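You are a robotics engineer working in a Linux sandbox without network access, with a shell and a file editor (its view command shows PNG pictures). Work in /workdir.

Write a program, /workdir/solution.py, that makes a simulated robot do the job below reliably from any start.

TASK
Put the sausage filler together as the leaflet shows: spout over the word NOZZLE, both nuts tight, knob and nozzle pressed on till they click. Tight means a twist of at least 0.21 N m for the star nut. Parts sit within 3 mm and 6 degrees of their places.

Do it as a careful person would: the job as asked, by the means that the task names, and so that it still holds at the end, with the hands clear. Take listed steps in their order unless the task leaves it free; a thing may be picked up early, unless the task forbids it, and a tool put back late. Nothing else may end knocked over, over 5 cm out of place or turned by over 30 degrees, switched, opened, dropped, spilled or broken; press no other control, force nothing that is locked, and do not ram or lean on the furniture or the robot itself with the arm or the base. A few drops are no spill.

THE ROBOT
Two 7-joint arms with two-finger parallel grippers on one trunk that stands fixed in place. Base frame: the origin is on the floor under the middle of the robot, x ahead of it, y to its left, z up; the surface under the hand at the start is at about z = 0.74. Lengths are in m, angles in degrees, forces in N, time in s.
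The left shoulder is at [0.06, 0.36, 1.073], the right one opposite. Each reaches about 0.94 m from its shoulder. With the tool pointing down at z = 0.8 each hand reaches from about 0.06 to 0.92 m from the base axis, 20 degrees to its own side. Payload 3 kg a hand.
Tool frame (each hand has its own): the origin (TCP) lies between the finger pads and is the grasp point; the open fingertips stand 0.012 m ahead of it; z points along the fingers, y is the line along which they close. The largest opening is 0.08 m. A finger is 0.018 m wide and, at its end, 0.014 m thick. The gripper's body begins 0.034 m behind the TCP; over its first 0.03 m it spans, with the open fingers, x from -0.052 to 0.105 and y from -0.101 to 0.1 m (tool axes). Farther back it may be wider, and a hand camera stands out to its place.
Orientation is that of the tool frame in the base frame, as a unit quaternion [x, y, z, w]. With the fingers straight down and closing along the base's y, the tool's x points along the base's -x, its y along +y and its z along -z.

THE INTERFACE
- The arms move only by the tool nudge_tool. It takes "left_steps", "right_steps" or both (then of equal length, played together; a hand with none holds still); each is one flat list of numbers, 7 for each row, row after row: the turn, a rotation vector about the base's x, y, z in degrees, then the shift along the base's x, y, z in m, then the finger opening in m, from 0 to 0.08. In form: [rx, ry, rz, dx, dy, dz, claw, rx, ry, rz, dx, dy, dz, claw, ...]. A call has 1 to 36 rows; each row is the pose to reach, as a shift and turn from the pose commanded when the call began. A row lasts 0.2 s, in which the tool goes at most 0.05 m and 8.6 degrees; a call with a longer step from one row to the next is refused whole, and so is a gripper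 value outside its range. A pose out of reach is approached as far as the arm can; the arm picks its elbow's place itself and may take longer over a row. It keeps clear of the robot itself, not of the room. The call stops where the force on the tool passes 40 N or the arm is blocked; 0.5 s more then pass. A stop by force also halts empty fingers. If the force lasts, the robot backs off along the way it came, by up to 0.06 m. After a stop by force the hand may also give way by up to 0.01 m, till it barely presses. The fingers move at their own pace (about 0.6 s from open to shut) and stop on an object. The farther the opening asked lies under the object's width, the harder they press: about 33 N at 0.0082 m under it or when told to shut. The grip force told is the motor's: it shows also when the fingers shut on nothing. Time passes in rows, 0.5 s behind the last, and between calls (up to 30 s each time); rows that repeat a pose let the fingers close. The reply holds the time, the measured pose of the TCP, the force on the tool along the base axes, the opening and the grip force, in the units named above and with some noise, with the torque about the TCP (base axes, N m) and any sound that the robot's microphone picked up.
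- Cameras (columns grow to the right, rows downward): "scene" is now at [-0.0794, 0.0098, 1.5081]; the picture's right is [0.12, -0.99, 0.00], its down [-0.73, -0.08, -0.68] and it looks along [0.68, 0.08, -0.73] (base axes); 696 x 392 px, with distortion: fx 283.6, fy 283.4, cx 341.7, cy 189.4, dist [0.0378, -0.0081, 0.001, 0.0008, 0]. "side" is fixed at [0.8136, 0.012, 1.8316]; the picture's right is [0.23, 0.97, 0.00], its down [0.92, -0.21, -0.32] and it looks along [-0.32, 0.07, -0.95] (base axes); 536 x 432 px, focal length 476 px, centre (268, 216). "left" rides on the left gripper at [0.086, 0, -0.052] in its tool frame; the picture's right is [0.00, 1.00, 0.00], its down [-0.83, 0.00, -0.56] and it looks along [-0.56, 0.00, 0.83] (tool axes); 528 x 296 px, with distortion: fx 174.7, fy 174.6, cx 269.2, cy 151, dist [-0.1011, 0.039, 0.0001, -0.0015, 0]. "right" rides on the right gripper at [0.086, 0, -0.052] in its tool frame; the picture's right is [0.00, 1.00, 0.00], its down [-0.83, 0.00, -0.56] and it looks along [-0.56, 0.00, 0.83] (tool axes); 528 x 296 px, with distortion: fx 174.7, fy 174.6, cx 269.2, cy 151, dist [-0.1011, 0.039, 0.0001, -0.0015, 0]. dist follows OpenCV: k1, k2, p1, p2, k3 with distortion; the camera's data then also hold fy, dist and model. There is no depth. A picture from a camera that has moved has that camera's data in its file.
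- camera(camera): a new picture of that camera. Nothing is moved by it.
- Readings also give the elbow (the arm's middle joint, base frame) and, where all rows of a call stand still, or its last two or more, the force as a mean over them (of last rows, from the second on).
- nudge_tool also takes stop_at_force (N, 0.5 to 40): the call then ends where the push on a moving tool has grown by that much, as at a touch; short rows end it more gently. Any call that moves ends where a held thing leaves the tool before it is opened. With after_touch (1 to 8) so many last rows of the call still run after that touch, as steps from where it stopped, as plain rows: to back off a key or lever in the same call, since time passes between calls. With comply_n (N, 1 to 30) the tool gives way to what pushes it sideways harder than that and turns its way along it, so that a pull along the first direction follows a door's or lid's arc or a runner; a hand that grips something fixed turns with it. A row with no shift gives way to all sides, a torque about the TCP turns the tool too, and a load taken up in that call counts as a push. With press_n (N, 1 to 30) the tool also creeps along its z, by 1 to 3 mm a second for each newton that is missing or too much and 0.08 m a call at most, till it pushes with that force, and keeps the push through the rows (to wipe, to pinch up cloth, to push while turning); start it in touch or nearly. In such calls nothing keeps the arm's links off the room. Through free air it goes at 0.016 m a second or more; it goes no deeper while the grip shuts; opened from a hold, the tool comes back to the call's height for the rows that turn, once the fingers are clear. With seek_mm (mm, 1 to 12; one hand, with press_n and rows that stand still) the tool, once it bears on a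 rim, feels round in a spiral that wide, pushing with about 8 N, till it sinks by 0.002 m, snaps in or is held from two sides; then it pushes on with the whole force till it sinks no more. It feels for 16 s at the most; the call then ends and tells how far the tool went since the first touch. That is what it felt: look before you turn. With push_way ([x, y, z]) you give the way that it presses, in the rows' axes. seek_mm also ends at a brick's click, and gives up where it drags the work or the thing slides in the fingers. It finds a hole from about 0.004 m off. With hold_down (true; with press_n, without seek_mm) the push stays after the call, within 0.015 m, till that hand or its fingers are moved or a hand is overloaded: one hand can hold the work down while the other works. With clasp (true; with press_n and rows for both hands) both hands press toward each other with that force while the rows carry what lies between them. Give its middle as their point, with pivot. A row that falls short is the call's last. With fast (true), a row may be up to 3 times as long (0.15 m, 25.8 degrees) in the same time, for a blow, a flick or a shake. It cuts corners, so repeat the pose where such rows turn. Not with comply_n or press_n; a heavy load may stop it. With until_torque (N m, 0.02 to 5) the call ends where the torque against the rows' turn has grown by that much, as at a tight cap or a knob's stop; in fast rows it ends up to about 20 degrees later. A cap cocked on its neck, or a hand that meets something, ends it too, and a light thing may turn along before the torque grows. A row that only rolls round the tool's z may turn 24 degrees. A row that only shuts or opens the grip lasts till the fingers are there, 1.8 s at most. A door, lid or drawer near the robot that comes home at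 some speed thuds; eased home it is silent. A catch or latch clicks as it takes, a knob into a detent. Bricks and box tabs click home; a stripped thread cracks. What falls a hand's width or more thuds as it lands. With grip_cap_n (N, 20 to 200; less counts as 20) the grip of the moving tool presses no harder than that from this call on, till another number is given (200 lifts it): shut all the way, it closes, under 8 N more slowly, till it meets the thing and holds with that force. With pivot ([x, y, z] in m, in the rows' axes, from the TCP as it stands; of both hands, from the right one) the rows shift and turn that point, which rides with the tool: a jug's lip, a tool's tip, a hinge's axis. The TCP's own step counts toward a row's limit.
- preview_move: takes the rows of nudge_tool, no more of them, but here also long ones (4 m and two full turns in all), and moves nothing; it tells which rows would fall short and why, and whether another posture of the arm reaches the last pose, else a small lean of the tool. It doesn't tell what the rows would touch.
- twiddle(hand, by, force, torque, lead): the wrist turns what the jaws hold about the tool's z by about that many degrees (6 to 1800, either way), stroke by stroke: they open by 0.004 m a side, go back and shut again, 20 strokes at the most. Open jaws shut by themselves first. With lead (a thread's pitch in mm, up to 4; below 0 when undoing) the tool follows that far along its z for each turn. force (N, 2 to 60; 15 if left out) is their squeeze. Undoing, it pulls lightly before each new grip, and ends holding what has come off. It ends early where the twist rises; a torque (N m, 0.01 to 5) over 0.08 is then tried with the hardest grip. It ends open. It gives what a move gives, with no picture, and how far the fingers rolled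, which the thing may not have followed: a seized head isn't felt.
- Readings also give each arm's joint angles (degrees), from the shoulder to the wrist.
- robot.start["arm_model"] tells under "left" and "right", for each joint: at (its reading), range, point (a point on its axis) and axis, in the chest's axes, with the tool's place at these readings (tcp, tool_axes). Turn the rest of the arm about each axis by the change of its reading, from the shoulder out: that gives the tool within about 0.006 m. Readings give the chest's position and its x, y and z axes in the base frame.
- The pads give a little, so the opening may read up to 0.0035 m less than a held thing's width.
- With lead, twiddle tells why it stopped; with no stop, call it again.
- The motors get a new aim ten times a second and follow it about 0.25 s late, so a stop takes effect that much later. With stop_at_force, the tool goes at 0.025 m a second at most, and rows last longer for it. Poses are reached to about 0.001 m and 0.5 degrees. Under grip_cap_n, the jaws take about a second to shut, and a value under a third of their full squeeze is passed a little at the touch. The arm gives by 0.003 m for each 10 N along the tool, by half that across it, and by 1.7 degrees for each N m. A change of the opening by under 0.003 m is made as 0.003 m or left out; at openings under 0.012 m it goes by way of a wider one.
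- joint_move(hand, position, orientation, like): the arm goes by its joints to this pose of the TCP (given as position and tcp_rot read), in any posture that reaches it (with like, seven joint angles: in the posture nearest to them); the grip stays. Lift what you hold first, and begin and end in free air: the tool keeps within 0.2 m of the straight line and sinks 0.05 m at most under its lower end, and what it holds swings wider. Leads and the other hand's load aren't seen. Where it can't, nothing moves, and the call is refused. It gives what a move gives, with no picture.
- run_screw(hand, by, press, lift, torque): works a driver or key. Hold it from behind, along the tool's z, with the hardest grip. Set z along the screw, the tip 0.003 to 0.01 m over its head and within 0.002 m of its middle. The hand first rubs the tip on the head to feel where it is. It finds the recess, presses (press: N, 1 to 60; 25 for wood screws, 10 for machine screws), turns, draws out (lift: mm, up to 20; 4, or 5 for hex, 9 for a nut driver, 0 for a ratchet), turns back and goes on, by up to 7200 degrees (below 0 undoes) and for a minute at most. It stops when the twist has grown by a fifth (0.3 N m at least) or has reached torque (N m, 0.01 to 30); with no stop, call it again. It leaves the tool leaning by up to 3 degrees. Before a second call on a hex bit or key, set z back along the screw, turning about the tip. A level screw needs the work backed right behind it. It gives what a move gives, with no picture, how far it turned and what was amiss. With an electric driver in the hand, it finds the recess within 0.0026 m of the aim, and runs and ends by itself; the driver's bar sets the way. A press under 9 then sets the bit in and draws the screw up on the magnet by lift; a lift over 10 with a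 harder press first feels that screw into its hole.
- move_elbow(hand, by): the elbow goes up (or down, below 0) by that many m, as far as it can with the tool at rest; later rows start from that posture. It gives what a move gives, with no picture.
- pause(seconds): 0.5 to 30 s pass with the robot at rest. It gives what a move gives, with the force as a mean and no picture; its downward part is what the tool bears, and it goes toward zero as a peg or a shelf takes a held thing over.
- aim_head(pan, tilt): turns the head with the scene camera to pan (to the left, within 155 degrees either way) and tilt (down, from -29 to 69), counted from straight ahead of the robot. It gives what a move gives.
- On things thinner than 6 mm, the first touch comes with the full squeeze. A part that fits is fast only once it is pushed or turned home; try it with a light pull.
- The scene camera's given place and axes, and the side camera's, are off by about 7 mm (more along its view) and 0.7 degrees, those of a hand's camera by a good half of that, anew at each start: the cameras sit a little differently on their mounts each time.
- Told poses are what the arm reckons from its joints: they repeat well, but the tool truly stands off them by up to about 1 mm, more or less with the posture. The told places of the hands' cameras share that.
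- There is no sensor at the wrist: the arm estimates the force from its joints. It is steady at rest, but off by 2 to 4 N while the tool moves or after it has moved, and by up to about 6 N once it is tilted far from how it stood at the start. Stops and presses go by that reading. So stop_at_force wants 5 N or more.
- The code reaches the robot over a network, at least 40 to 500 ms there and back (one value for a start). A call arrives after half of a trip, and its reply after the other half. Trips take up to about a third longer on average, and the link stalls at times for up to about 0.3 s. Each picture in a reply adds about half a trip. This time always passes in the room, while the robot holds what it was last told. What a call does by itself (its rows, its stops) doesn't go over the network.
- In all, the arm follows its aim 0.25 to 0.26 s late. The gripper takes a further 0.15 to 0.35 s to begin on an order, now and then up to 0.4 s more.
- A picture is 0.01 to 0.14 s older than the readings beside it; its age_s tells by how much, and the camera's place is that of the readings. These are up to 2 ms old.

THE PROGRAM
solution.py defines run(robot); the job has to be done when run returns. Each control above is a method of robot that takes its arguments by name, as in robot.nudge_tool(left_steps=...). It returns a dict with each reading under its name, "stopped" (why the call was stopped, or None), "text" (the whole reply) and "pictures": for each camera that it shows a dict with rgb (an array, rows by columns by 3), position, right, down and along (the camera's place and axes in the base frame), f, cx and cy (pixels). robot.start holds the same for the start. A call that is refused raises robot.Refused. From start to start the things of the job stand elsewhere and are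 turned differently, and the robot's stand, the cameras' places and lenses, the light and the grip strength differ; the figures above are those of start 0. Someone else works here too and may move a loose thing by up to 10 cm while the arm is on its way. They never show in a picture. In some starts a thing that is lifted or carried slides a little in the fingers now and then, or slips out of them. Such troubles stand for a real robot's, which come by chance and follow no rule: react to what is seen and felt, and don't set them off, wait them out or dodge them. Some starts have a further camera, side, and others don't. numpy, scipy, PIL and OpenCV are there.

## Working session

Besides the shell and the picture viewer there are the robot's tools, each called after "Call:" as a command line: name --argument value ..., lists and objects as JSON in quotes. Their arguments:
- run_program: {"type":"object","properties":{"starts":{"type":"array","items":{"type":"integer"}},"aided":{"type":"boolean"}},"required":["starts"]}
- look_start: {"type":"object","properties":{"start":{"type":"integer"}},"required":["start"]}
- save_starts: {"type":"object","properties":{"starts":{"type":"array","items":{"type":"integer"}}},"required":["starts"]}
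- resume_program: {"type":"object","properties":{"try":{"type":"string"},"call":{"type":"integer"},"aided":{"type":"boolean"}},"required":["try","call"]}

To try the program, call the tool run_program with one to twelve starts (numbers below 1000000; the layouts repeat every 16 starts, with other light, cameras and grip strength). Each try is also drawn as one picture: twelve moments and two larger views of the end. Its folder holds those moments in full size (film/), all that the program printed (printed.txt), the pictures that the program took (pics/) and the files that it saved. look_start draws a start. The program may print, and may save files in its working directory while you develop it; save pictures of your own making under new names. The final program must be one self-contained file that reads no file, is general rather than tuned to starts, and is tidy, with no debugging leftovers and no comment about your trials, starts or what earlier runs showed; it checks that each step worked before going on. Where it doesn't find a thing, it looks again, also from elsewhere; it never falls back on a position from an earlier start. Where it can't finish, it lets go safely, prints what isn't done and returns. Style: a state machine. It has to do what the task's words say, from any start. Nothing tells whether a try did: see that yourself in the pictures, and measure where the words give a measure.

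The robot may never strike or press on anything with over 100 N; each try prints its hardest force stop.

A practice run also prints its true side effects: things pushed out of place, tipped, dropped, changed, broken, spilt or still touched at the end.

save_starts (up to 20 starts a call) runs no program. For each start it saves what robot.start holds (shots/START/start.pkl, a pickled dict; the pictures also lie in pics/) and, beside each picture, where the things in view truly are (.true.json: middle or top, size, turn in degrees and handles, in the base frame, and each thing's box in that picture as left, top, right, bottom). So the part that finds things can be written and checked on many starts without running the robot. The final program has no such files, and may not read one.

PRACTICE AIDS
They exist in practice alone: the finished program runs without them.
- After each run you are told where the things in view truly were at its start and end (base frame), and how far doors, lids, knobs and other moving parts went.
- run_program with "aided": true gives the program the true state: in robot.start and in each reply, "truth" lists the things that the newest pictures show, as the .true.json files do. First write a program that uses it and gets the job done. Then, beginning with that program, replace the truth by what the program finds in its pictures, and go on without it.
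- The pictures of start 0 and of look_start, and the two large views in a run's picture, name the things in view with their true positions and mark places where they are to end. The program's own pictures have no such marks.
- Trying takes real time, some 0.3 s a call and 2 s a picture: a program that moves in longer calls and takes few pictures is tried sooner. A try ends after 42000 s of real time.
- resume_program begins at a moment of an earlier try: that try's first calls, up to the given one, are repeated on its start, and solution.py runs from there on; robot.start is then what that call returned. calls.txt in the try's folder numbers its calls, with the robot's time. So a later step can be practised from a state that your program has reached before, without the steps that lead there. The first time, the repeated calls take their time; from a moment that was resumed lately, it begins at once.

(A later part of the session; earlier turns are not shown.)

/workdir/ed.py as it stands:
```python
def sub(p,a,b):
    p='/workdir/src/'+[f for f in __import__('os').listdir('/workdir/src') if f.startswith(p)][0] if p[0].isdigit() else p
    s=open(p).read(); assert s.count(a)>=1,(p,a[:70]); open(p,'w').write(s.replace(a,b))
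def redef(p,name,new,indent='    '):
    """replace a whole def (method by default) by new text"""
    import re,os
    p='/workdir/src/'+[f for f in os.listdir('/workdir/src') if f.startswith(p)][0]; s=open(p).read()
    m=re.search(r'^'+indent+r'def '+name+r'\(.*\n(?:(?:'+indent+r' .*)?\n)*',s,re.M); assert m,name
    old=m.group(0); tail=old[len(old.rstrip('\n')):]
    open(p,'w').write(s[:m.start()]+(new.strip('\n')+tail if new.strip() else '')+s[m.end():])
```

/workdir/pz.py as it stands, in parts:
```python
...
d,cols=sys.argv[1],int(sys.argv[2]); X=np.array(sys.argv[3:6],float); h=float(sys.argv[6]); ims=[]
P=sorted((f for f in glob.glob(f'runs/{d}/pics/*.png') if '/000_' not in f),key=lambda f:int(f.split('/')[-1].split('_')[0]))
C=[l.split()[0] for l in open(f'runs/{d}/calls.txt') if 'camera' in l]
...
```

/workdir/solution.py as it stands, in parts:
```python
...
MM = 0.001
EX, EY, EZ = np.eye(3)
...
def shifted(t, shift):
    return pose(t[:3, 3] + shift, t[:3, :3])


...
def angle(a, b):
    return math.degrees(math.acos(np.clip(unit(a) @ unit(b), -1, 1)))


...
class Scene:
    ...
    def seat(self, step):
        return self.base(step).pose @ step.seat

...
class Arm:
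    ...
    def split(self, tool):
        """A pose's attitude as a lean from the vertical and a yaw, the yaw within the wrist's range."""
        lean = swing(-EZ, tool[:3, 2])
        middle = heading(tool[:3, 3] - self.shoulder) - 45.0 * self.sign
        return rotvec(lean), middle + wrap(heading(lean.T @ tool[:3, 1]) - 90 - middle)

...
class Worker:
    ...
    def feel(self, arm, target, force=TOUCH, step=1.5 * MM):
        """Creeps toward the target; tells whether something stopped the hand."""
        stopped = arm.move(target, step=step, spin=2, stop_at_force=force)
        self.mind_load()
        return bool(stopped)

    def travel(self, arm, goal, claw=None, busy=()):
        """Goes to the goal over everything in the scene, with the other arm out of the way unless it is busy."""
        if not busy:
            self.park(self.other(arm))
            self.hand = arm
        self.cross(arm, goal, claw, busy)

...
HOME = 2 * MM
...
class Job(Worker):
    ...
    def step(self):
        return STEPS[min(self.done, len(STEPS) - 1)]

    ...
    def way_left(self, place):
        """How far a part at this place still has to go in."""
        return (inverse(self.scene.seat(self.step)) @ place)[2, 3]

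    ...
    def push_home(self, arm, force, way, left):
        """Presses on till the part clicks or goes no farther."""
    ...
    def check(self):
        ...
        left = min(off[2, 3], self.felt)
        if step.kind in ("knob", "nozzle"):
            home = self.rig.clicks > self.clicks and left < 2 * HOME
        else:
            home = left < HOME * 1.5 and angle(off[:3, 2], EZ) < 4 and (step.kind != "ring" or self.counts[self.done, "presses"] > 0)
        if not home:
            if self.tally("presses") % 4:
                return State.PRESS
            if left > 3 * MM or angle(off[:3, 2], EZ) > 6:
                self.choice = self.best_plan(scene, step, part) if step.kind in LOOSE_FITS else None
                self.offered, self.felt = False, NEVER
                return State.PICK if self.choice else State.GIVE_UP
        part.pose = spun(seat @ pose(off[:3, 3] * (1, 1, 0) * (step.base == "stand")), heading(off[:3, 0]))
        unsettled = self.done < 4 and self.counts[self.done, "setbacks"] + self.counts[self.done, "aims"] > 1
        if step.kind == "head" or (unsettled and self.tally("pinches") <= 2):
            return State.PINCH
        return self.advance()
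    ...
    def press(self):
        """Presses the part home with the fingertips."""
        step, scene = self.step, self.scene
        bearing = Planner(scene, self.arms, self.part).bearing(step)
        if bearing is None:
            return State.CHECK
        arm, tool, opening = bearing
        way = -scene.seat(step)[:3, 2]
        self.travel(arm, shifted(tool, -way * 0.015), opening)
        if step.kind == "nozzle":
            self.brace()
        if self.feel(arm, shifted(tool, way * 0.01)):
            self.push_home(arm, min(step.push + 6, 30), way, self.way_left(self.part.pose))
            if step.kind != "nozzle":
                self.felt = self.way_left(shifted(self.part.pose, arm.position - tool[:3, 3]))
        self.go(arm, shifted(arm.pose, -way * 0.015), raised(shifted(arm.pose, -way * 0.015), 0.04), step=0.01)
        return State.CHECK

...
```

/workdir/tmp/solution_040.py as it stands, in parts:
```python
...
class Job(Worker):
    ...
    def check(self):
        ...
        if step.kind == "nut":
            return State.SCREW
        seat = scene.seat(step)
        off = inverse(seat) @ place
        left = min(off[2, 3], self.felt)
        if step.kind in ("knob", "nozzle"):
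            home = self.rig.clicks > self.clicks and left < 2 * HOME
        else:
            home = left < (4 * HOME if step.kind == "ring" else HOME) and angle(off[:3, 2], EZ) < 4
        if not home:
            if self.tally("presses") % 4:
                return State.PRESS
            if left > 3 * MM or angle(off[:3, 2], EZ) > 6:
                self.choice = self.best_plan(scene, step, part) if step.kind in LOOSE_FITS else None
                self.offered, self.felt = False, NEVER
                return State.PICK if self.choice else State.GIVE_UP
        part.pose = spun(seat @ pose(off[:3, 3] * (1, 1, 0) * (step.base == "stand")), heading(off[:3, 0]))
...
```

```bash
cd /workdir; python3 - <<'E'
from ed import *
sub('60','''            home = left < (4 * HOME if step.kind == "ring" else HOME) and angle(off[:3, 2], EZ) < 4''','''            home = left < HOME and angle(off[:3, 2], EZ) < 4''')
sub('60','''        way = -scene.seat(step)[:3, 2]
        self.travel(arm, shifted(tool, -way * 0.015), opening)''','''        way, left = -scene.seat(step)[:3, 2], max(self.way_left(self.part.pose), 0)
        self.travel(arm, shifted(tool, -way * 0.015), opening)''')
sub('60','''        if self.feel(arm, shifted(tool, way * 0.01)):
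            self.push_home(arm, min(step.push + 6, 30), way, self.way_left(self.part.pose))''','''        if self.feel(arm, shifted(tool, way * (min(left, 0.02) + 0.01))):
            self.push_home(arm, min(step.push + 6, 30), way, left)''')
E
awk 'length>120' src/*.py; python3 t55.py; cat src/[0-9]*.py > solution.py; diff solution.py tmp/solution_040.py; cp solution.py tmp/solution_044.py; rm -rf tmp/src_044; cp -r src tmp/src_044; md5sum solution.py
```

```text
1381c1381
< BEARINGS = {"head": (33.5, 15), "ring": (5, 15), "barrel": (105, 44), "plunger": (167, 0), "bar": (12, 0),
---
> BEARINGS = {"head": (47, 52), "ring": (5, 25), "barrel": (105, 44), "plunger": (167, 0), "bar": (12, 0),
1385,1386d1384
< # In mm: the hand passes between the rods only this far off the bowl's axis, with its fingers astride the rim.
< ASTRIDE = 33.5
1706c1704
<         """The arm, its pose and its opening for pressing the part home with the fingertips, on its higher side."""
---
>         """The arm, its pose and its opening for pressing the part home with the fingertips."""
1712,1715d1709
<         elif step.kind in ("head", "ring"):
<             top = pose(apply(place, EZ * height * MM), self.scene.stand.pose[:3, :3])
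<             tools = [top @ at_mm(side * ASTRIDE, 0, 0, attitude(yaw)) @ pose(-EZ * FINGERTIP)
<                      for side in (1, -1) if side * ASTRIDE * top[:3, 0] @ place[:3, 2] < 1 for yaw in (90, -90)]
2735c2729
<             home = left < HOME and angle(off[:3, 2], EZ) < 4
---
>             home = left < (4 * HOME if step.kind == "ring" else HOME) and angle(off[:3, 2], EZ) < 4
2790c2784
<         way, left = -scene.seat(step)[:3, 2], max(self.way_left(self.part.pose), 0)
---
>         way = -scene.seat(step)[:3, 2]
2794,2795c2788,2789
<         if self.feel(arm, shifted(tool, way * (min(left, 0.02) + 0.01))):
<             self.push_home(arm, min(step.push + 6, 30), way, left)
---
>         if self.feel(arm, shifted(tool, way * 0.01)):
>             self.push_home(arm, min(step.push + 6, 30), way, self.way_left(self.part.pose))
5a3d688c423126e0e51dd68b26bcef16  solution.py
```

```bash
cd /workdir; python3 - <<'E'
from ed import *
sub('60','''            if left > 3 * MM or angle(off[:3, 2], EZ) > 6:''','''            # The barrel takes a ring that is still a little high down with it.
            if left > (8 if step.kind == "ring" else 3) * MM or angle(off[:3, 2], EZ) > 6:''')
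E
awk 'length>120' src/*.py; python3 t55.py; cat src/[0-9]*.py > solution.py; cp solution.py tmp/solution_044.py; rm -rf tmp/src_044; cp -r src tmp/src_044; md5sum solution.py; python3 -c "import solution"
```

```text
3652729c60c9d3061d9781dfcc41329f  solution.py
```

Call:
run_program --starts '[106,107,109,110,111,112,113,114,115,116,117,118]'

```text
start 106: the program ran to its end; ended at 1506 s after 708 calls; force stops 0; side effects: none; picture: runs/044_start106/film.png
truly, at the start (base frame, m): outlet head middle [0.499, 0.35, 0.775], turned -90.0 degrees; sealing ring middle [0.345, 0.35, 0.762], turned -90.0 degrees; filler barrel middle [0.484, 0.54, 0.804], turned -126.0 degrees; plunger middle [0.36, 0.252, 0.835], turned -35.0 degrees; cross bar middle [0.52, -0.15, 0.772], turned -90.0 degrees; guide bush middle [0.468, -0.015, 0.762], turned 122.0 degrees; star nut middle [0.358, -0.299, 0.763], turned 144.0 degrees; star nut middle [0.606, -0.21, 0.754], turned -36.0 degrees; plunger knob middle [0.367, -0.222, 0.767], turned -132.0 degrees; filling nozzle middle [0.439, -0.091, 0.762], turned -64.0 degrees; leaflet middle [0.764, 0.119, 0.873], turned -88.0 degrees; filler stand middle [0.495, 0.13, 0.846], turned -90.0 degrees; grey chopping board middle [0.435, 0.13, 0.753], turned -90.0 degrees
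truly, at the end (base frame, m): outlet head middle [0.486, 0.13, 0.791], turned -90.0 degrees; sealing ring middle [0.497, 0.13, 0.804], turned -138.0 degrees; filler barrel middle [0.497, 0.131, 0.859], turned 179.0 degrees; plunger middle [0.497, 0.131, 0.89], turned -49.0 degrees; cross bar middle [0.497, 0.131, 0.918], turned -91.0 degrees; guide bush middle [0.497, 0.131, 0.924], turned 149.0 degrees; star nut middle [0.496, 0.074, 0.935], turned 134.0 degrees; star nut middle [0.497, 0.186, 0.935], turned 10.0 degrees; plunger knob middle [0.497, 0.131, 0.975], turned -114.0 degrees; filling nozzle middle [0.415, 0.131, 0.785], turned -91.0 degrees; red checked napkin middle [0.597, -0.674, 0.76], its own corners [[0.651, -0.605, 0.741], [0.699, -0.69, 0.741], [0.478, -0.765, 0.746], [0.46, -0.689, 0.741]], 27% lying open; pepper pot middle [0.405, -0.555, 0.773], turned -90.0 degrees; salt pot middle [0.405, -0.635, 0.773], turned -90.0 degrees
Setback at the sealing ring: the ring slipped out of the fingers.
The sausage filler is put together.

start 107: the program ran to its end; ended at 1902 s after 959 calls; force stops 1, the hardest at 40 N; side effects: none; picture: runs/044_start107/film.png
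truly, at the start (base frame, m): outlet head middle [0.499, 0.25, 0.775], turned -90.0 degrees; sealing ring middle [0.345, 0.25, 0.762], turned -90.0 degrees; filler barrel middle [0.422, 0.386, 0.804], turned 117.0 degrees; plunger middle [0.317, 0.419, 0.835], turned -132.0 degrees; cross bar middle [0.52, -0.25, 0.772], turned -90.0 degrees; guide bush middle [0.262, -0.273, 0.751], turned 105.0 degrees; star nut middle [0.403, -0.314, 0.763], turned 167.0 degrees; star nut middle [0.321, -0.079, 0.763], turned -140.0 degrees; plunger knob middle [0.476, -0.373, 0.767], turned -55.0 degrees; filling nozzle middle [0.653, -0.058, 0.751], turned 176.0 degrees; filler stand middle [0.495, 0.03, 0.846], turned -90.0 degrees; leaflet middle [0.761, 0.076, 0.873], turned -87.0 degrees; grey chopping board middle [0.435, 0.03, 0.753], turned -90.0 degrees
truly, at the end (base frame, m): outlet head middle [0.486, 0.03, 0.791], turned -89.0 degrees; sealing ring middle [0.497, 0.03, 0.804], turned -102.0 degrees; filler barrel middle [0.496, 0.031, 0.859], turned 104.0 degrees; plunger middle [0.496, 0.031, 0.89], turned 161.0 degrees; cross bar middle [0.496, 0.03, 0.918], turned -90.0 degrees; guide bush middle [0.496, 0.03, 0.924], turned 60.0 degrees; star nut middle [0.496, -0.026, 0.935], turned 155.0 degrees; star nut middle [0.496, 0.086, 0.935], turned -174.0 degrees; plunger knob middle [0.496, 0.03, 0.975], turned -19.0 degrees; filling nozzle middle [0.414, 0.029, 0.785], turned -90.0 degrees; red checked napkin middle [0.597, -0.774, 0.76], its own corners [[0.651, -0.705, 0.741], [0.699, -0.79, 0.741], [0.478, -0.865, 0.746], [0.46, -0.789, 0.741]], 27% lying open; pepper pot middle [0.405, -0.655, 0.773], turned -90.0 degrees; salt pot middle [0.405, -0.735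, 0.773], turned -90.0 degrees
Setback at the outlet head: the head slipped out of the fingers.
Setback at the cross bar: the right hand has no free way.
Setback at the guide bush: the bush slipped out of the fingers.
The sausage filler is put together.

start 109: the program ran to its end; ended at 1376 s after 707 calls; force stops 0; side effects: none; picture: runs/044_start109/film.png
truly, at the start (base frame, m): outlet head middle [0.649, 0.25, 0.775], turned -90.0 degrees; sealing ring middle [0.495, 0.25, 0.762], turned -90.0 degrees; filler barrel middle [0.51, 0.54, 0.769], turned 2.0 degrees; plunger middle [0.742, 0.323, 0.835], turned -19.0 degrees; cross bar middle [0.67, -0.25, 0.772], turned -90.0 degrees; guide bush middle [0.444, -0.215, 0.762], turned -119.0 degrees; star nut middle [0.526, 0.057, 0.763], turned -26.0 degrees; star nut middle [0.722, -0.144, 0.763], turned -76.0 degrees; plunger knob middle [0.456, -0.105, 0.767], turned -23.0 degrees; filling nozzle middle [0.465, 0.09, 0.763], turned -152.0 degrees; grey chopping board middle [0.585, 0.03, 0.753], turned -90.0 degrees; filler stand middle [0.645, 0.03, 0.846], turned -90.0 degrees
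truly, at the end (base frame, m): outlet head middle [0.636, 0.03, 0.791], turned -91.0 degrees; sealing ring middle [0.646, 0.03, 0.804], turned -150.0 degrees; filler barrel middle [0.647, 0.03, 0.859], turned -23.0 degrees; plunger middle [0.647, 0.03, 0.89], turned -48.0 degrees; cross bar middle [0.646, 0.03, 0.918], turned -91.0 degrees; guide bush middle [0.647, 0.03, 0.924], turned -110.0 degrees; star nut middle [0.646, 0.086, 0.935], turned 145.0 degrees; star nut middle [0.645, -0.026, 0.934], turned -97.0 degrees; plunger knob middle [0.647, 0.03, 0.975], turned -42.0 degrees; filling nozzle middle [0.564, 0.031, 0.785], turned -87.0 degrees; pepper pot middle [0.555, -0.655, 0.773], turned -90.0 degrees; salt pot middle [0.555, -0.735, 0.773], turned -90.0 degrees; red checked napkin middle [0.747, -0.774, 0.76], its own corners [[0.801, -0.705, 0.741], [0.849, -0.79, 0.741], [0.629, -0.865, 0.746], [0.611, -0.789, 0.741]], 27% lying open
The sausage filler is put together.

start 110: the program ran to its end; ended at 1705 s after 850 calls; force stops 0; side effects: none; picture: runs/044_start110/film.png
truly, at the start (base frame, m): outlet head middle [0.599, 0.25, 0.775], turned -90.0 degrees; sealing ring middle [0.445, 0.25, 0.762], turned -90.0 degrees; filler barrel middle [0.762, 0.376, 0.769], turned 87.0 degrees; plunger middle [0.383, 0.383, 0.835], turned 160.0 degrees; cross bar middle [0.62, -0.25, 0.772], turned -90.0 degrees; guide bush middle [0.661, -0.137, 0.762], turned -47.0 degrees; star nut middle [0.379, 0.015, 0.763], turned -139.0 degrees; star nut middle [0.476, -0.047, 0.763], turned 155.0 degrees; plunger knob middle [0.458, 0.019, 0.767], turned 92.0 degrees; filling nozzle middle [0.451, 0.161, 0.762], turned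 -122.0 degrees; filler stand middle [0.595, 0.03, 0.846], turned -90.0 degrees; grey chopping board middle [0.535, 0.03, 0.753], turned -90.0 degrees
truly, at the end (base frame, m): outlet head middle [0.585, 0.03, 0.791], turned -90.0 degrees; sealing ring middle [0.596, 0.03, 0.804], turned -130.0 degrees; filler barrel middle [0.596, 0.03, 0.859], turned -71.0 degrees; plunger middle [0.597, 0.03, 0.89], turned 114.0 degrees; cross bar middle [0.596, 0.03, 0.918], turned -90.0 degrees; guide bush middle [0.596, 0.03, 0.924], turned -113.0 degrees; star nut middle [0.596, 0.086, 0.935], turned -19.0 degrees; star nut middle [0.595, -0.026, 0.935], turned -36.0 degrees; plunger knob middle [0.597, 0.03, 0.975], turned 62.0 degrees; filling nozzle middle [0.513, 0.03, 0.785], turned 89.0 degrees; pepper pot middle [0.505, -0.655, 0.773], turned -90.0 degrees; salt pot middle [0.505, -0.735, 0.773], turned -90.0 degrees; red checked napkin middle [0.697, -0.774, 0.76], its own corners [[0.751, -0.705, 0.741], [0.799, -0.79, 0.741], [0.579, -0.865, 0.746], [0.561, -0.789, 0.741]], 27% lying open
Setback at the sealing ring: the ring slipped out of the fingers.
Setback at the barrel: the barrel slipped out of the fingers.
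Setback at the nozzle: the nozzle slipped out of the fingers.
The sausage filler is put together.

start 111: the program ran to its end; ended at 1486 s after 773 calls; force stops 0; side effects: none; picture: runs/044_start111/film.png
truly, at the start (base frame, m): outlet head middle [0.549, 0.25, 0.775], turned -90.0 degrees; sealing ring middle [0.395, 0.25, 0.762], turned -90.0 degrees; filler barrel middle [0.327, 0.365, 0.804], turned -162.0 degrees; plunger middle [0.607, 0.4, 0.835], turned -160.0 degrees; cross bar middle [0.57, -0.25, 0.772], turned -90.0 degrees; guide bush middle [0.444, 0.149, 0.762], turned 153.0 degrees; star nut middle [0.417, -0.223, 0.763], turned -29.0 degrees; star nut middle [0.314, -0.22, 0.752], turned 129.0 degrees; plunger knob middle [0.439, 0.014, 0.767], turned 79.0 degrees; filling nozzle middle [0.634, 0.056, 0.762], turned 62.0 degrees; filler stand middle [0.545, 0.03, 0.846], turned -90.0 degrees; leaflet middle [0.798, -0.02, 0.873], turned -86.0 degrees; grey chopping board middle [0.485, 0.03, 0.753], turned -90.0 degrees
truly, at the end (base frame, m): outlet head middle [0.53, 0.031, 0.791], turned -89.0 degrees; sealing ring middle [0.541, 0.032, 0.804], turned -139.0 degrees; filler barrel middle [0.542, 0.031, 0.859], turned 147.0 degrees; plunger middle [0.542, 0.031, 0.89], turned 155.0 degrees; cross bar middle [0.541, 0.031, 0.918], turned -88.0 degrees; guide bush middle [0.542, 0.032, 0.924], turned 155.0 degrees; star nut middle [0.543, -0.025, 0.935], turned -92.0 degrees; star nut middle [0.539, 0.087, 0.935], turned 119.0 degrees; plunger knob middle [0.542, 0.032, 0.975], turned 27.0 degrees; filling nozzle middle [0.459, 0.03, 0.785], turned 91.0 degrees; pepper pot middle [0.455, -0.655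, 0.773], turned -90.0 degrees; red checked napkin middle [0.647, -0.774, 0.76], its own corners [[0.701, -0.705, 0.741], [0.749, -0.79, 0.741], [0.529, -0.865, 0.746], [0.511, -0.789, 0.741]], 27% lying open; salt pot middle [0.455, -0.735, 0.773], turned -90.0 degrees
The sausage filler is put together.

start 112: the program ran to its end; ended at 1574 s after 739 calls; force stops 0; side effects: none; picture: runs/044_start112/film.png
truly, at the start (base frame, m): outlet head middle [0.599, 0.25, 0.775], turned -90.0 degrees; sealing ring middle [0.445, 0.25, 0.762], turned -90.0 degrees; filler barrel middle [0.562, 0.452, 0.804], turned 8.0 degrees; plunger middle [0.673, 0.441, 0.835], turned -85.0 degrees; cross bar middle [0.62, -0.25, 0.772], turned -90.0 degrees; guide bush middle [0.455, 0.078, 0.762], turned 57.0 degrees; star nut middle [0.598, -0.121, 0.763], turned -30.0 degrees; star nut middle [0.471, -0.075, 0.763], turned -2.0 degrees; plunger knob middle [0.614, -0.391, 0.767], turned 55.0 degrees; filling nozzle middle [0.445, -0.245, 0.763], turned -27.0 degrees; filler stand middle [0.595, 0.03, 0.846], turned -90.0 degrees; grey chopping board middle [0.535, 0.03, 0.753], turned -90.0 degrees; leaflet middle [0.839, -0.001, 0.873], turned -87.0 degrees
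truly, at the end (base frame, m): outlet head middle [0.584, 0.031, 0.791], turned -89.0 degrees; sealing ring middle [0.596, 0.031, 0.804], turned -150.0 degrees; filler barrel middle [0.595, 0.031, 0.859], turned -37.0 degrees; plunger middle [0.595, 0.03, 0.89], turned -129.0 degrees; cross bar middle [0.595, 0.031, 0.918], turned -90.0 degrees; guide bush middle [0.595, 0.031, 0.924], turned 41.0 degrees; star nut middle [0.594, -0.025, 0.934], turned -141.0 degrees; star nut middle [0.595, 0.087, 0.935], turned -133.0 degrees; plunger knob middle [0.595, 0.03, 0.975], turned 102.0 degrees; filling nozzle middle [0.513, 0.03, 0.785], turned -90.0 degrees; pepper pot middle [0.505, -0.655, 0.773], turned -90.0 degrees; salt pot middle [0.505, -0.735, 0.773], turned -90.0 degrees; red checked napkin middle [0.697, -0.774, 0.76], its own corners [[0.751, -0.705, 0.741], [0.799, -0.79, 0.741], [0.579, -0.865, 0.746], [0.561, -0.789, 0.741]], 27% lying open
Setback at the nozzle: the nozzle slipped out of the fingers.
The sausage filler is put together.

start 113: the program ran to its end; ended at 1362 s after 607 calls; force stops 0; side effects: none; picture: runs/044_start113/film.png
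truly, at the start (base frame, m): outlet head middle [0.649, 0.25, 0.775], turned -90.0 degrees; sealing ring middle [0.495, 0.25, 0.762], turned -90.0 degrees; filler barrel middle [0.463, 0.087, 0.804], turned 97.0 degrees; plunger middle [0.484, 0.322, 0.835], turned -4.0 degrees; cross bar middle [0.67, -0.25, 0.772], turned -90.0 degrees; guide bush middle [0.719, -0.117, 0.762], turned -142.0 degrees; star nut middle [0.736, -0.216, 0.763], turned -168.0 degrees; star nut middle [0.532, -0.02, 0.763], turned -106.0 degrees; plunger knob middle [0.513, -0.377, 0.767], turned 0.0 degrees; filling nozzle middle [0.521, -0.114, 0.763], turned -34.0 degrees; filler stand middle [0.645, 0.03, 0.846], turned -90.0 degrees; grey chopping board middle [0.585, 0.03, 0.753], turned -90.0 degrees; leaflet middle [0.904, 0.034, 0.873], turned -95.0 degrees
truly, at the end (base frame, m): outlet head middle [0.636, 0.03, 0.791], turned -89.0 degrees; sealing ring middle [0.647, 0.03, 0.804], turned -113.0 degrees; filler barrel middle [0.647, 0.03, 0.859], turned 99.0 degrees; plunger middle [0.646, 0.029, 0.89], turned -35.0 degrees; cross bar middle [0.647, 0.03, 0.918], turned -90.0 degrees; guide bush middle [0.646, 0.03, 0.924], turned -60.0 degrees; star nut middle [0.646, -0.026, 0.935], turned -167.0 degrees; star nut middle [0.646, 0.086, 0.935], turned -110.0 degrees; plunger knob middle [0.646, 0.029, 0.975], turned 32.0 degrees; filling nozzle middle [0.564, 0.029, 0.785], turned -90.0 degrees; pepper pot middle [0.555, -0.655, 0.773], turned -90.0 degrees; salt pot middle [0.555, -0.735, 0.773], turned -90.0 degrees; red checked napkin middle [0.747, -0.774, 0.76], its own corners [[0.801, -0.705, 0.741], [0.849, -0.79, 0.741], [0.628, -0.865, 0.746], [0.61, -0.789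, 0.741]], 27% lying open
The sausage filler is put together.

start 114: the program ran to its end; ended at 1648 s after 831 calls; force stops 0; side effects: none; picture: runs/044_start114/film.png
truly, at the start (base frame, m): outlet head middle [0.499, 0.15, 0.775], turned -90.0 degrees; sealing ring middle [0.345, 0.15, 0.762], turned -90.0 degrees; filler barrel middle [0.438, 0.346, 0.804], turned 50.0 degrees; plunger middle [0.349, 0.297, 0.835], turned -80.0 degrees; cross bar middle [0.52, -0.35, 0.772], turned -90.0 degrees; guide bush middle [0.611, -0.383, 0.754], turned -89.0 degrees; star nut middle [0.349, -0.212, 0.763], turned 14.0 degrees; star nut middle [0.412, -0.386, 0.763], turned -6.0 degrees; plunger knob middle [0.533, -0.235, 0.767], turned 145.0 degrees; filling nozzle middle [0.438, -0.251, 0.763], turned -70.0 degrees; filler stand middle [0.495, -0.07, 0.846], turned -90.0 degrees; grey chopping board middle [0.435, -0.07, 0.753], turned -90.0 degrees; leaflet middle [0.737, -0.107, 0.873], turned -95.0 degrees
truly, at the end (base frame, m): outlet head middle [0.486, -0.07, 0.791], turned -91.0 degrees; sealing ring middle [0.497, -0.07, 0.804], turned -123.0 degrees; filler barrel middle [0.497, -0.07, 0.859], turned 17.0 degrees; plunger middle [0.497, -0.071, 0.89], turned -117.0 degrees; cross bar middle [0.497, -0.071, 0.918], turned -90.0 degrees; guide bush middle [0.497, -0.071, 0.924], turned 150.0 degrees; star nut middle [0.496, -0.014, 0.935], turned -31.0 degrees; star nut middle [0.496, -0.126, 0.935], turned -21.0 degrees; plunger knob middle [0.497, -0.071, 0.975], turned 128.0 degrees; filling nozzle middle [0.414, -0.069, 0.785], turned 88.0 degrees; pepper pot middle [0.405, -0.755, 0.773], turned -90.0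 degrees; red checked napkin middle [0.597, -0.874, 0.76], its own corners [[0.651, -0.805, 0.741], [0.699, -0.89, 0.741], [0.479, -0.965, 0.746], [0.461, -0.889, 0.741]], 27% lying open
Setback at the guide bush: the bush slipped out of the fingers.
Setback at the left star nut: the nut slipped out of the fingers.
The sausage filler is put together.

start 115: the program ran to its end; ended at 1758 s after 822 calls; force stops 0; side effects: none; picture: runs/044_start115/film.png
truly, at the start (base frame, m): outlet head middle [0.699, 0.2, 0.775], turned -90.0 degrees; sealing ring middle [0.545, 0.2, 0.762], turned -90.0 degrees; filler barrel middle [0.766, 0.36, 0.804], turned 166.0 degrees; plunger middle [0.589, 0.372, 0.835], turned 59.0 degrees; cross bar middle [0.72, -0.3, 0.772], turned -90.0 degrees; guide bush middle [0.477, -0.214, 0.762], turned 148.0 degrees; star nut middle [0.514, -0.093, 0.763], turned -75.0 degrees; star nut middle [0.516, -0.424, 0.763], turned -61.0 degrees; plunger knob middle [0.58, -0.344, 0.767], turned 126.0 degrees; filling nozzle middle [0.56, -0.033, 0.763], turned 15.0 degrees; grey chopping board middle [0.635, -0.02, 0.753], turned -90.0 degrees; filler stand middle [0.695, -0.02, 0.846], turned -90.0 degrees
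truly, at the end (base frame, m): outlet head middle [0.685, -0.019, 0.791], turned -92.0 degrees; filler barrel middle [0.697, -0.019, 0.859], turned 135.0 degrees; plunger middle [0.697, -0.019, 0.89], turned 12.0 degrees; cross bar middle [0.696, -0.02, 0.918], turned 90.0 degrees; guide bush middle [0.696, -0.02, 0.924], turned -139.0 degrees; star nut middle [0.696, 0.036, 0.935], turned -56.0 degrees; star nut middle [0.696, -0.076, 0.935], turned -80.0 degrees; plunger knob middle [0.697, -0.02, 0.975], turned 162.0 degrees; filling nozzle middle [0.614, -0.017, 0.785], turned 89.0 degrees; pepper pot middle [0.605, -0.705, 0.773], turned -90.0 degrees; salt pot middle [0.605, -0.785, 0.773], turned -90.0 degrees; red checked napkin middle [0.797, -0.824, 0.76], its own corners [[0.851, -0.755, 0.741], [0.899, -0.84, 0.741], [0.679, -0.915, 0.746], [0.661, -0.839, 0.741]], 27% lying open
Setback at the plunger: the plunger slipped out of the fingers.
Setback at the cross bar: the bar slipped out of the fingers.
Setback at the guide bush: the bush slipped out of the fingers.
Setback at the nozzle: the nozzle slipped out of the fingers.
The sausage filler is put together.

start 116: the program ran to its end; ended at 1574 s after 709 calls; force stops 0; side effects: none; picture: runs/044_start116/film.png
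truly, at the start (base frame, m): outlet head middle [0.649, 0.2, 0.775], turned -90.0 degrees; sealing ring middle [0.495, 0.2, 0.762], turned -90.0 degrees; filler barrel middle [0.711, 0.298, 0.804], turned -172.0 degrees; plunger middle [0.584, 0.353, 0.835], turned -132.0 degrees; cross bar middle [0.67, -0.3, 0.772], turned -90.0 degrees; guide bush middle [0.588, -0.296, 0.762], turned -54.0 degrees; star nut middle [0.721, -0.267, 0.763], turned -8.0 degrees; star nut middle [0.572, -0.42, 0.763], turned 150.0 degrees; plunger knob middle [0.487, -0.027, 0.767], turned 4.0 degrees; filling nozzle middle [0.779, -0.064, 0.751], turned 4.0 degrees; filler stand middle [0.645, -0.02, 0.846], turned -90.0 degrees; grey chopping board middle [0.585, -0.02, 0.753], turned -90.0 degrees; leaflet middle [0.89, 0.055, 0.873], turned -89.0 degrees
truly, at the end (base frame, m): outlet head middle [0.636, -0.019, 0.791], turned -90.0 degrees; sealing ring middle [0.647, -0.019, 0.804], turned -141.0 degrees; filler barrel middle [0.647, -0.019, 0.859], turned 158.0 degrees; plunger middle [0.647, -0.019, 0.89], turned -163.0 degrees; cross bar middle [0.646, -0.019, 0.918], turned 90.0 degrees; guide bush middle [0.647, -0.019, 0.924], turned -30.0 degrees; star nut middle [0.646, 0.036, 0.935], turned 28.0 degrees; star nut middle [0.646, -0.076, 0.935], turned 142.0 degrees; plunger knob middle [0.647, -0.019, 0.975], turned 2.0 degrees; filling nozzle middle [0.564, -0.019, 0.785], turned 90.0 degrees; pepper pot middle [0.555, -0.705, 0.773], turned -90.0 degrees; salt pot middle [0.555, -0.785, 0.773], turned -90.0 degrees; red checked napkin middle [0.747, -0.824, 0.76], its own corners [[0.801, -0.755, 0.741], [0.849, -0.84, 0.741], [0.629, -0.915, 0.746], [0.611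, -0.839, 0.741]], 27% lying open
The sausage filler is put together.

start 117: the program ran to its end; ended at 1448 s after 697 calls; force stops 0; side effects: none; picture: runs/044_start117/film.png
truly, at the start (base frame, m): outlet head middle [0.549, 0.15, 0.775], turned -90.0 degrees; sealing ring middle [0.395, 0.15, 0.762], turned -90.0 degrees; filler barrel middle [0.64, 0.267, 0.804], turned -8.0 degrees; plunger middle [0.36, 0.034, 0.835], turned -33.0 degrees; cross bar middle [0.57, -0.35, 0.772], turned -90.0 degrees; guide bush middle [0.615, -0.212, 0.762], turned 28.0 degrees; star nut middle [0.327, -0.202, 0.763], turned 24.0 degrees; star nut middle [0.313, -0.307, 0.754], turned 76.0 degrees; plunger knob middle [0.477, -0.473, 0.767], turned 159.0 degrees; filling nozzle middle [0.416, -0.299, 0.762], turned 87.0 degrees; filler stand middle [0.545, -0.07, 0.846], turned -90.0 degrees; grey chopping board middle [0.485, -0.07, 0.753], turned -90.0 degrees
truly, at the end (base frame, m): outlet head middle [0.535, -0.066, 0.791], turned -89.0 degrees; sealing ring middle [0.547, -0.066, 0.804], turned -132.0 degrees; filler barrel middle [0.546, -0.065, 0.859], turned -36.0 degrees; plunger middle [0.546, -0.065, 0.89], turned -51.0 degrees; cross bar middle [0.547, -0.065, 0.918], turned -90.0 degrees; guide bush middle [0.546, -0.065, 0.924], turned 100.0 degrees; star nut middle [0.546, -0.122, 0.935], turned -65.0 degrees; star nut middle [0.546, -0.01, 0.935], turned -85.0 degrees; plunger knob middle [0.546, -0.065, 0.975], turned -150.0 degrees; filling nozzle middle [0.463, -0.067, 0.785], turned 90.0 degrees; pepper pot middle [0.455, -0.755, 0.773], turned -90.0 degrees; salt pot middle [0.455, -0.835, 0.773], turned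 -90.0 degrees; red checked napkin middle [0.647, -0.874, 0.76], its own corners [[0.701, -0.805, 0.741], [0.749, -0.89, 0.741], [0.529, -0.965, 0.746], [0.511, -0.889, 0.741]], 27% lying open
The sausage filler is put together.

start 118: the program ran to its end; ended at 1847 s after 938 calls; force stops 0; side effects: none; picture: runs/044_start118/film.png
truly, at the start (base frame, m): outlet head middle [0.649, 0.35, 0.775], turned -90.0 degrees; sealing ring middle [0.495, 0.35, 0.762], turned -90.0 degrees; filler barrel middle [0.819, 0.455, 0.769], turned 91.0 degrees; plunger middle [0.476, 0.212, 0.835], turned -48.0 degrees; cross bar middle [0.67, -0.15, 0.772], turned -90.0 degrees; guide bush middle [0.504, -0.285, 0.762], turned 41.0 degrees; star nut middle [0.728, -0.135, 0.763], turned -46.0 degrees; star nut middle [0.592, -0.317, 0.755], turned 4.0 degrees; plunger knob middle [0.455, 0.04, 0.767], turned 148.0 degrees; filling nozzle middle [0.542, -0.07, 0.762], turned 7.0 degrees; filler stand middle [0.645, 0.13, 0.846], turned -90.0 degrees; grey chopping board middle [0.585, 0.13, 0.753], turned -90.0 degrees
truly, at the end (base frame, m): outlet head middle [0.634, 0.13, 0.791], turned -92.0 degrees; sealing ring middle [0.646, 0.13, 0.804], turned -162.0 degrees; filler barrel middle [0.645, 0.13, 0.859], turned -26.0 degrees; plunger middle [0.645, 0.13, 0.89], turned -48.0 degrees; cross bar middle [0.645, 0.13, 0.918], turned -90.0 degrees; guide bush middle [0.645, 0.13, 0.924], turned 71.0 degrees; star nut middle [0.645, 0.186, 0.935], turned -2.0 degrees; star nut middle [0.644, 0.074, 0.935], turned -55.0 degrees; plunger knob middle [0.645, 0.13, 0.975], turned 160.0 degrees; filling nozzle middle [0.562, 0.132,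 0.785], turned 89.0 degrees; pepper pot middle [0.555, -0.555, 0.773], turned -90.0 degrees; salt pot middle [0.555, -0.635, 0.773], turned -90.0 degrees; red checked napkin middle [0.747, -0.674, 0.76], its own corners [[0.801, -0.605, 0.741], [0.849, -0.69, 0.741], [0.629, -0.765, 0.746], [0.611, -0.689, 0.741]], 27% lying open
Setback at the barrel: the barrel slipped out of the fingers.
Setback at the nozzle: the nozzle slipped out of the fingers.
The sausage filler is put together.
```

```bash
cd /workdir; md5sum solution.py runs/044_start107/solution.py tmp/solution_044.py; grep -c slipped runs/044_start*/printed.txt; python3 - <<'E'
import cv2,glob,numpy as np
T=[]
for d in sorted(glob.glob('/workdir/runs/044_start*')):
    P=sorted((f for f in glob.glob(d+'/pics/*.png')),key=lambda f:int(f.split('/')[-1].split('_')[0]))
    im=cv2.imread(P[-2]); h,w=im.shape[:2]; im=cv2.resize(im[:,w//2-160:w//2+160],None,fx=1.25,fy=1.25,interpolation=cv2.INTER_CUBIC)
    cv2.putText(im,d[-3:],(5,22),0,.7,(0,255,255),2); T.append(im)
cv2.imwrite('/workdir/tmp/ends44.png',np.vstack([np.hstack(T[k:k+4]) for k in (0,4,8)]))
E
```

```text
3652729c60c9d3061d9781dfcc41329f  solution.py
3652729c60c9d3061d9781dfcc41329f  runs/044_start107/solution.py
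3652729c60c9d3061d9781dfcc41329f  tmp/solution_044.py
runs/044_start106/printed.txt:1
runs/044_start107/printed.txt:2
runs/044_start109/printed.txt:0
runs/044_start110/printed.txt:3
runs/044_start111/printed.txt:0
runs/044_start112/printed.txt:1
runs/044_start113/printed.txt:0
runs/044_start114/printed.txt:2
runs/044_start115/printed.txt:4
runs/044_start116/printed.txt:0
runs/044_start117/printed.txt:0
runs/044_start118/printed.txt:2
```

View /workdir/tmp/ends44.png

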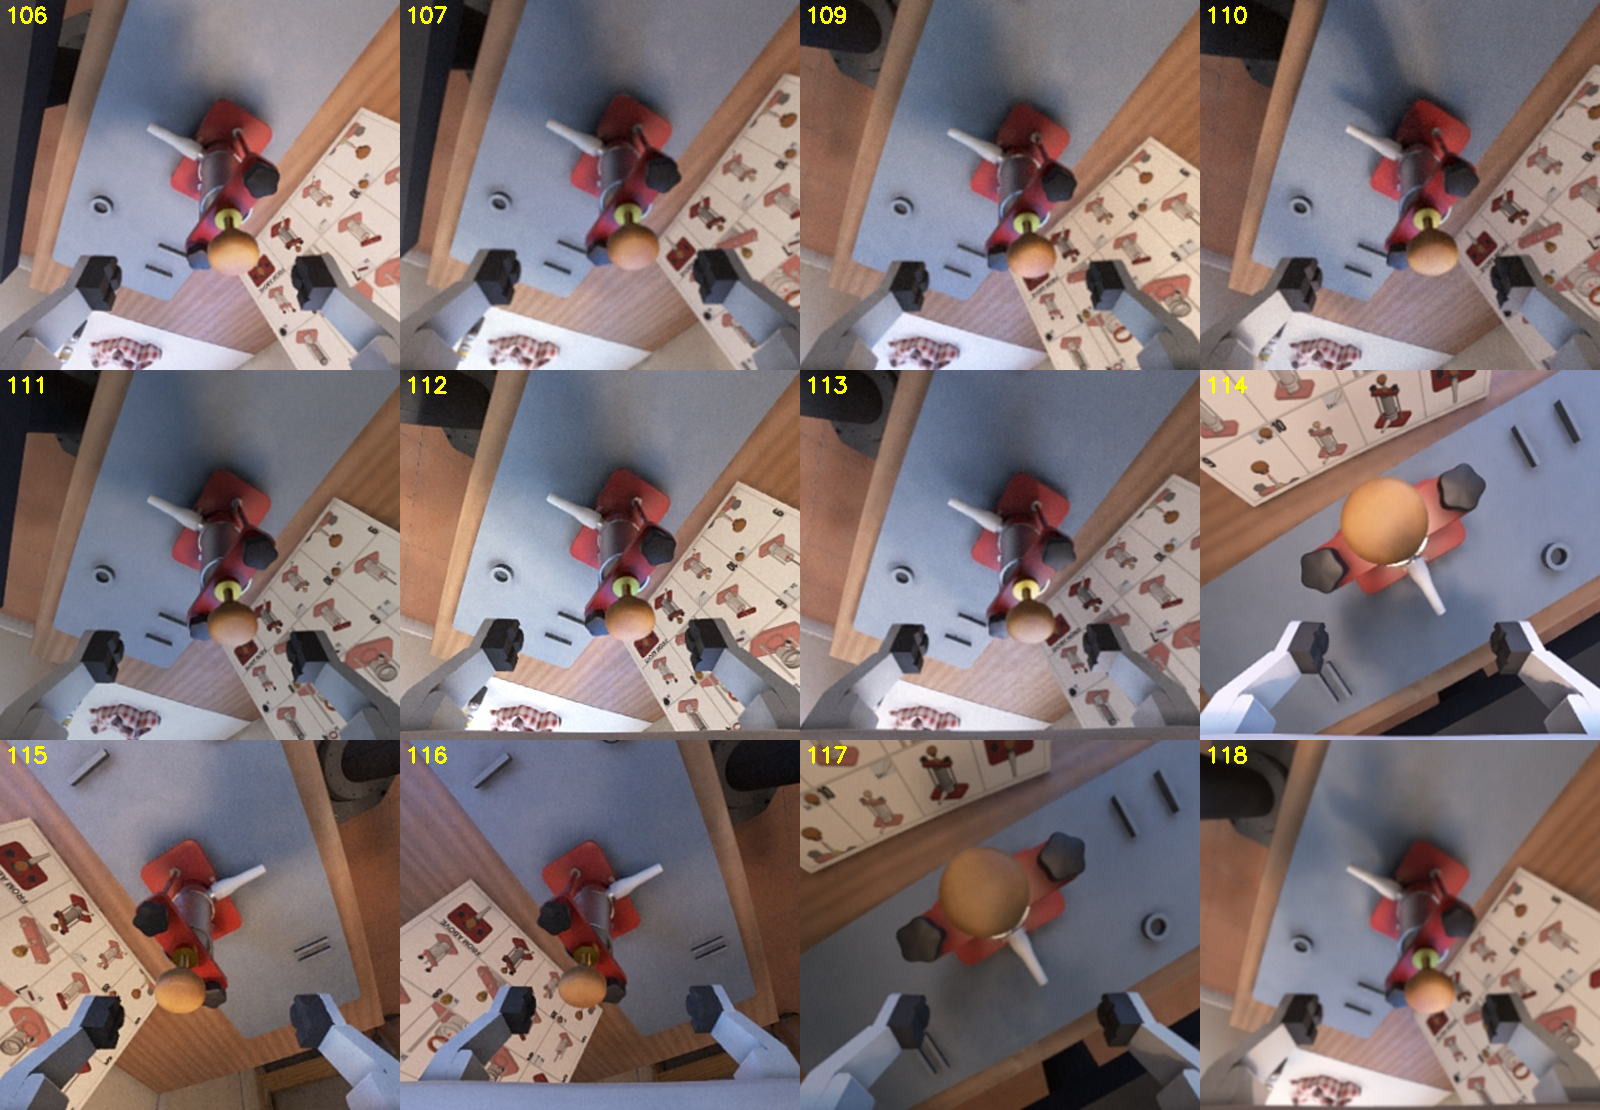

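View /workdir/runs/044_start107/film.png

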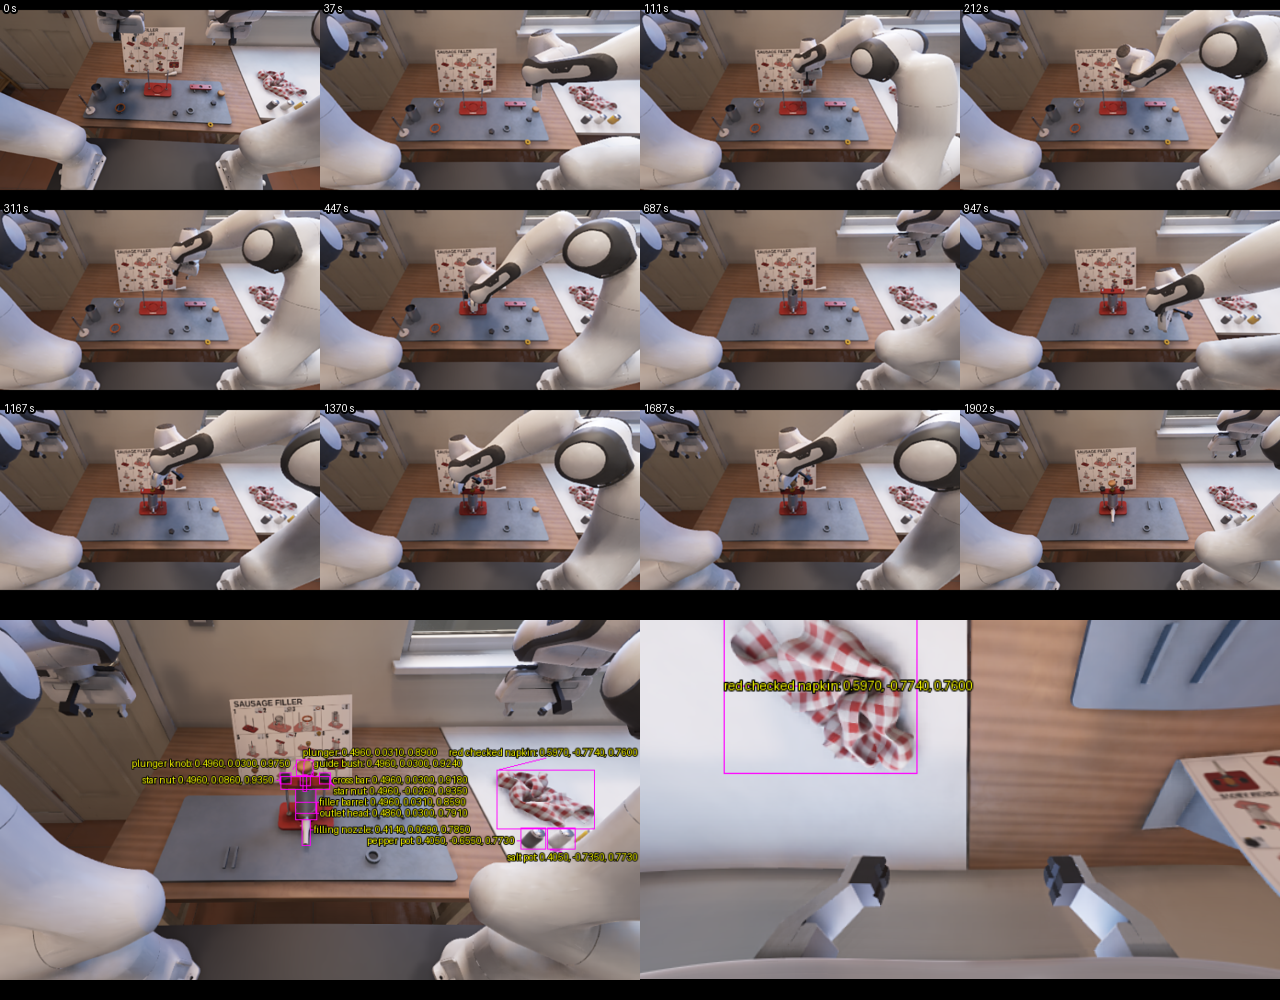

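```bash
cd /workdir; sed -n 1,32p solution.py; grep -n -i -E "open\(|pickle|truth|imwrite|\.save|trial|debug|todo|start [0-9]|earlier run" solution.py; grep -n "print(" solution.py; awk 'length>120' solution.py | wc -l; python3 t55.py; md5sum solution.py
```

```text
"""Assembles the sausage filler with two arms, guided by the hand cameras and by touch.

Lengths are in metres and angles in degrees; a pose is a 4 x 4 matrix in the base frame.
Every part has its own frame: the origin in the middle of its foot, z along its axis.

From the top down: geometry, models of the parts, fitting them to pictures, the scene, the arms,
the choice of grips and ways, moving and looking (Worker), and the state machine (Job).
"""
import copy
import itertools
import math
from collections import Counter, namedtuple
from enum import Enum, auto

import cv2
import numpy as np
from scipy.spatial import cKDTree
from scipy.spatial.transform import Rotation

MM = 0.001
EX, EY, EZ = np.eye(3)


# ---------------------------------------------------------------- geometry

def unit(v):
    v = np.asarray(v, float)
    return v / np.maximum(np.linalg.norm(v, axis=-1, keepdims=True), 1e-12)


def turn(axis, degrees):
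    return Rotation.from_rotvec(unit(axis) * math.radians(degrees)).as_matrix()
2270:                print(f"Setback at the {self.step.name}: {trouble}.")
2936:        print("Not seen in place: " + ", ".join(amiss) + "." if amiss else "The sausage filler is put together.")
2941:        print(f"Not done: {', '.join(step.name for step in STEPS[self.done:]) or 'the last look at the filler'}.")
2953:                print(f"Setback while coming clear: {trouble}.")
0
3652729c60c9d3061d9781dfcc41329f  solution.py
```

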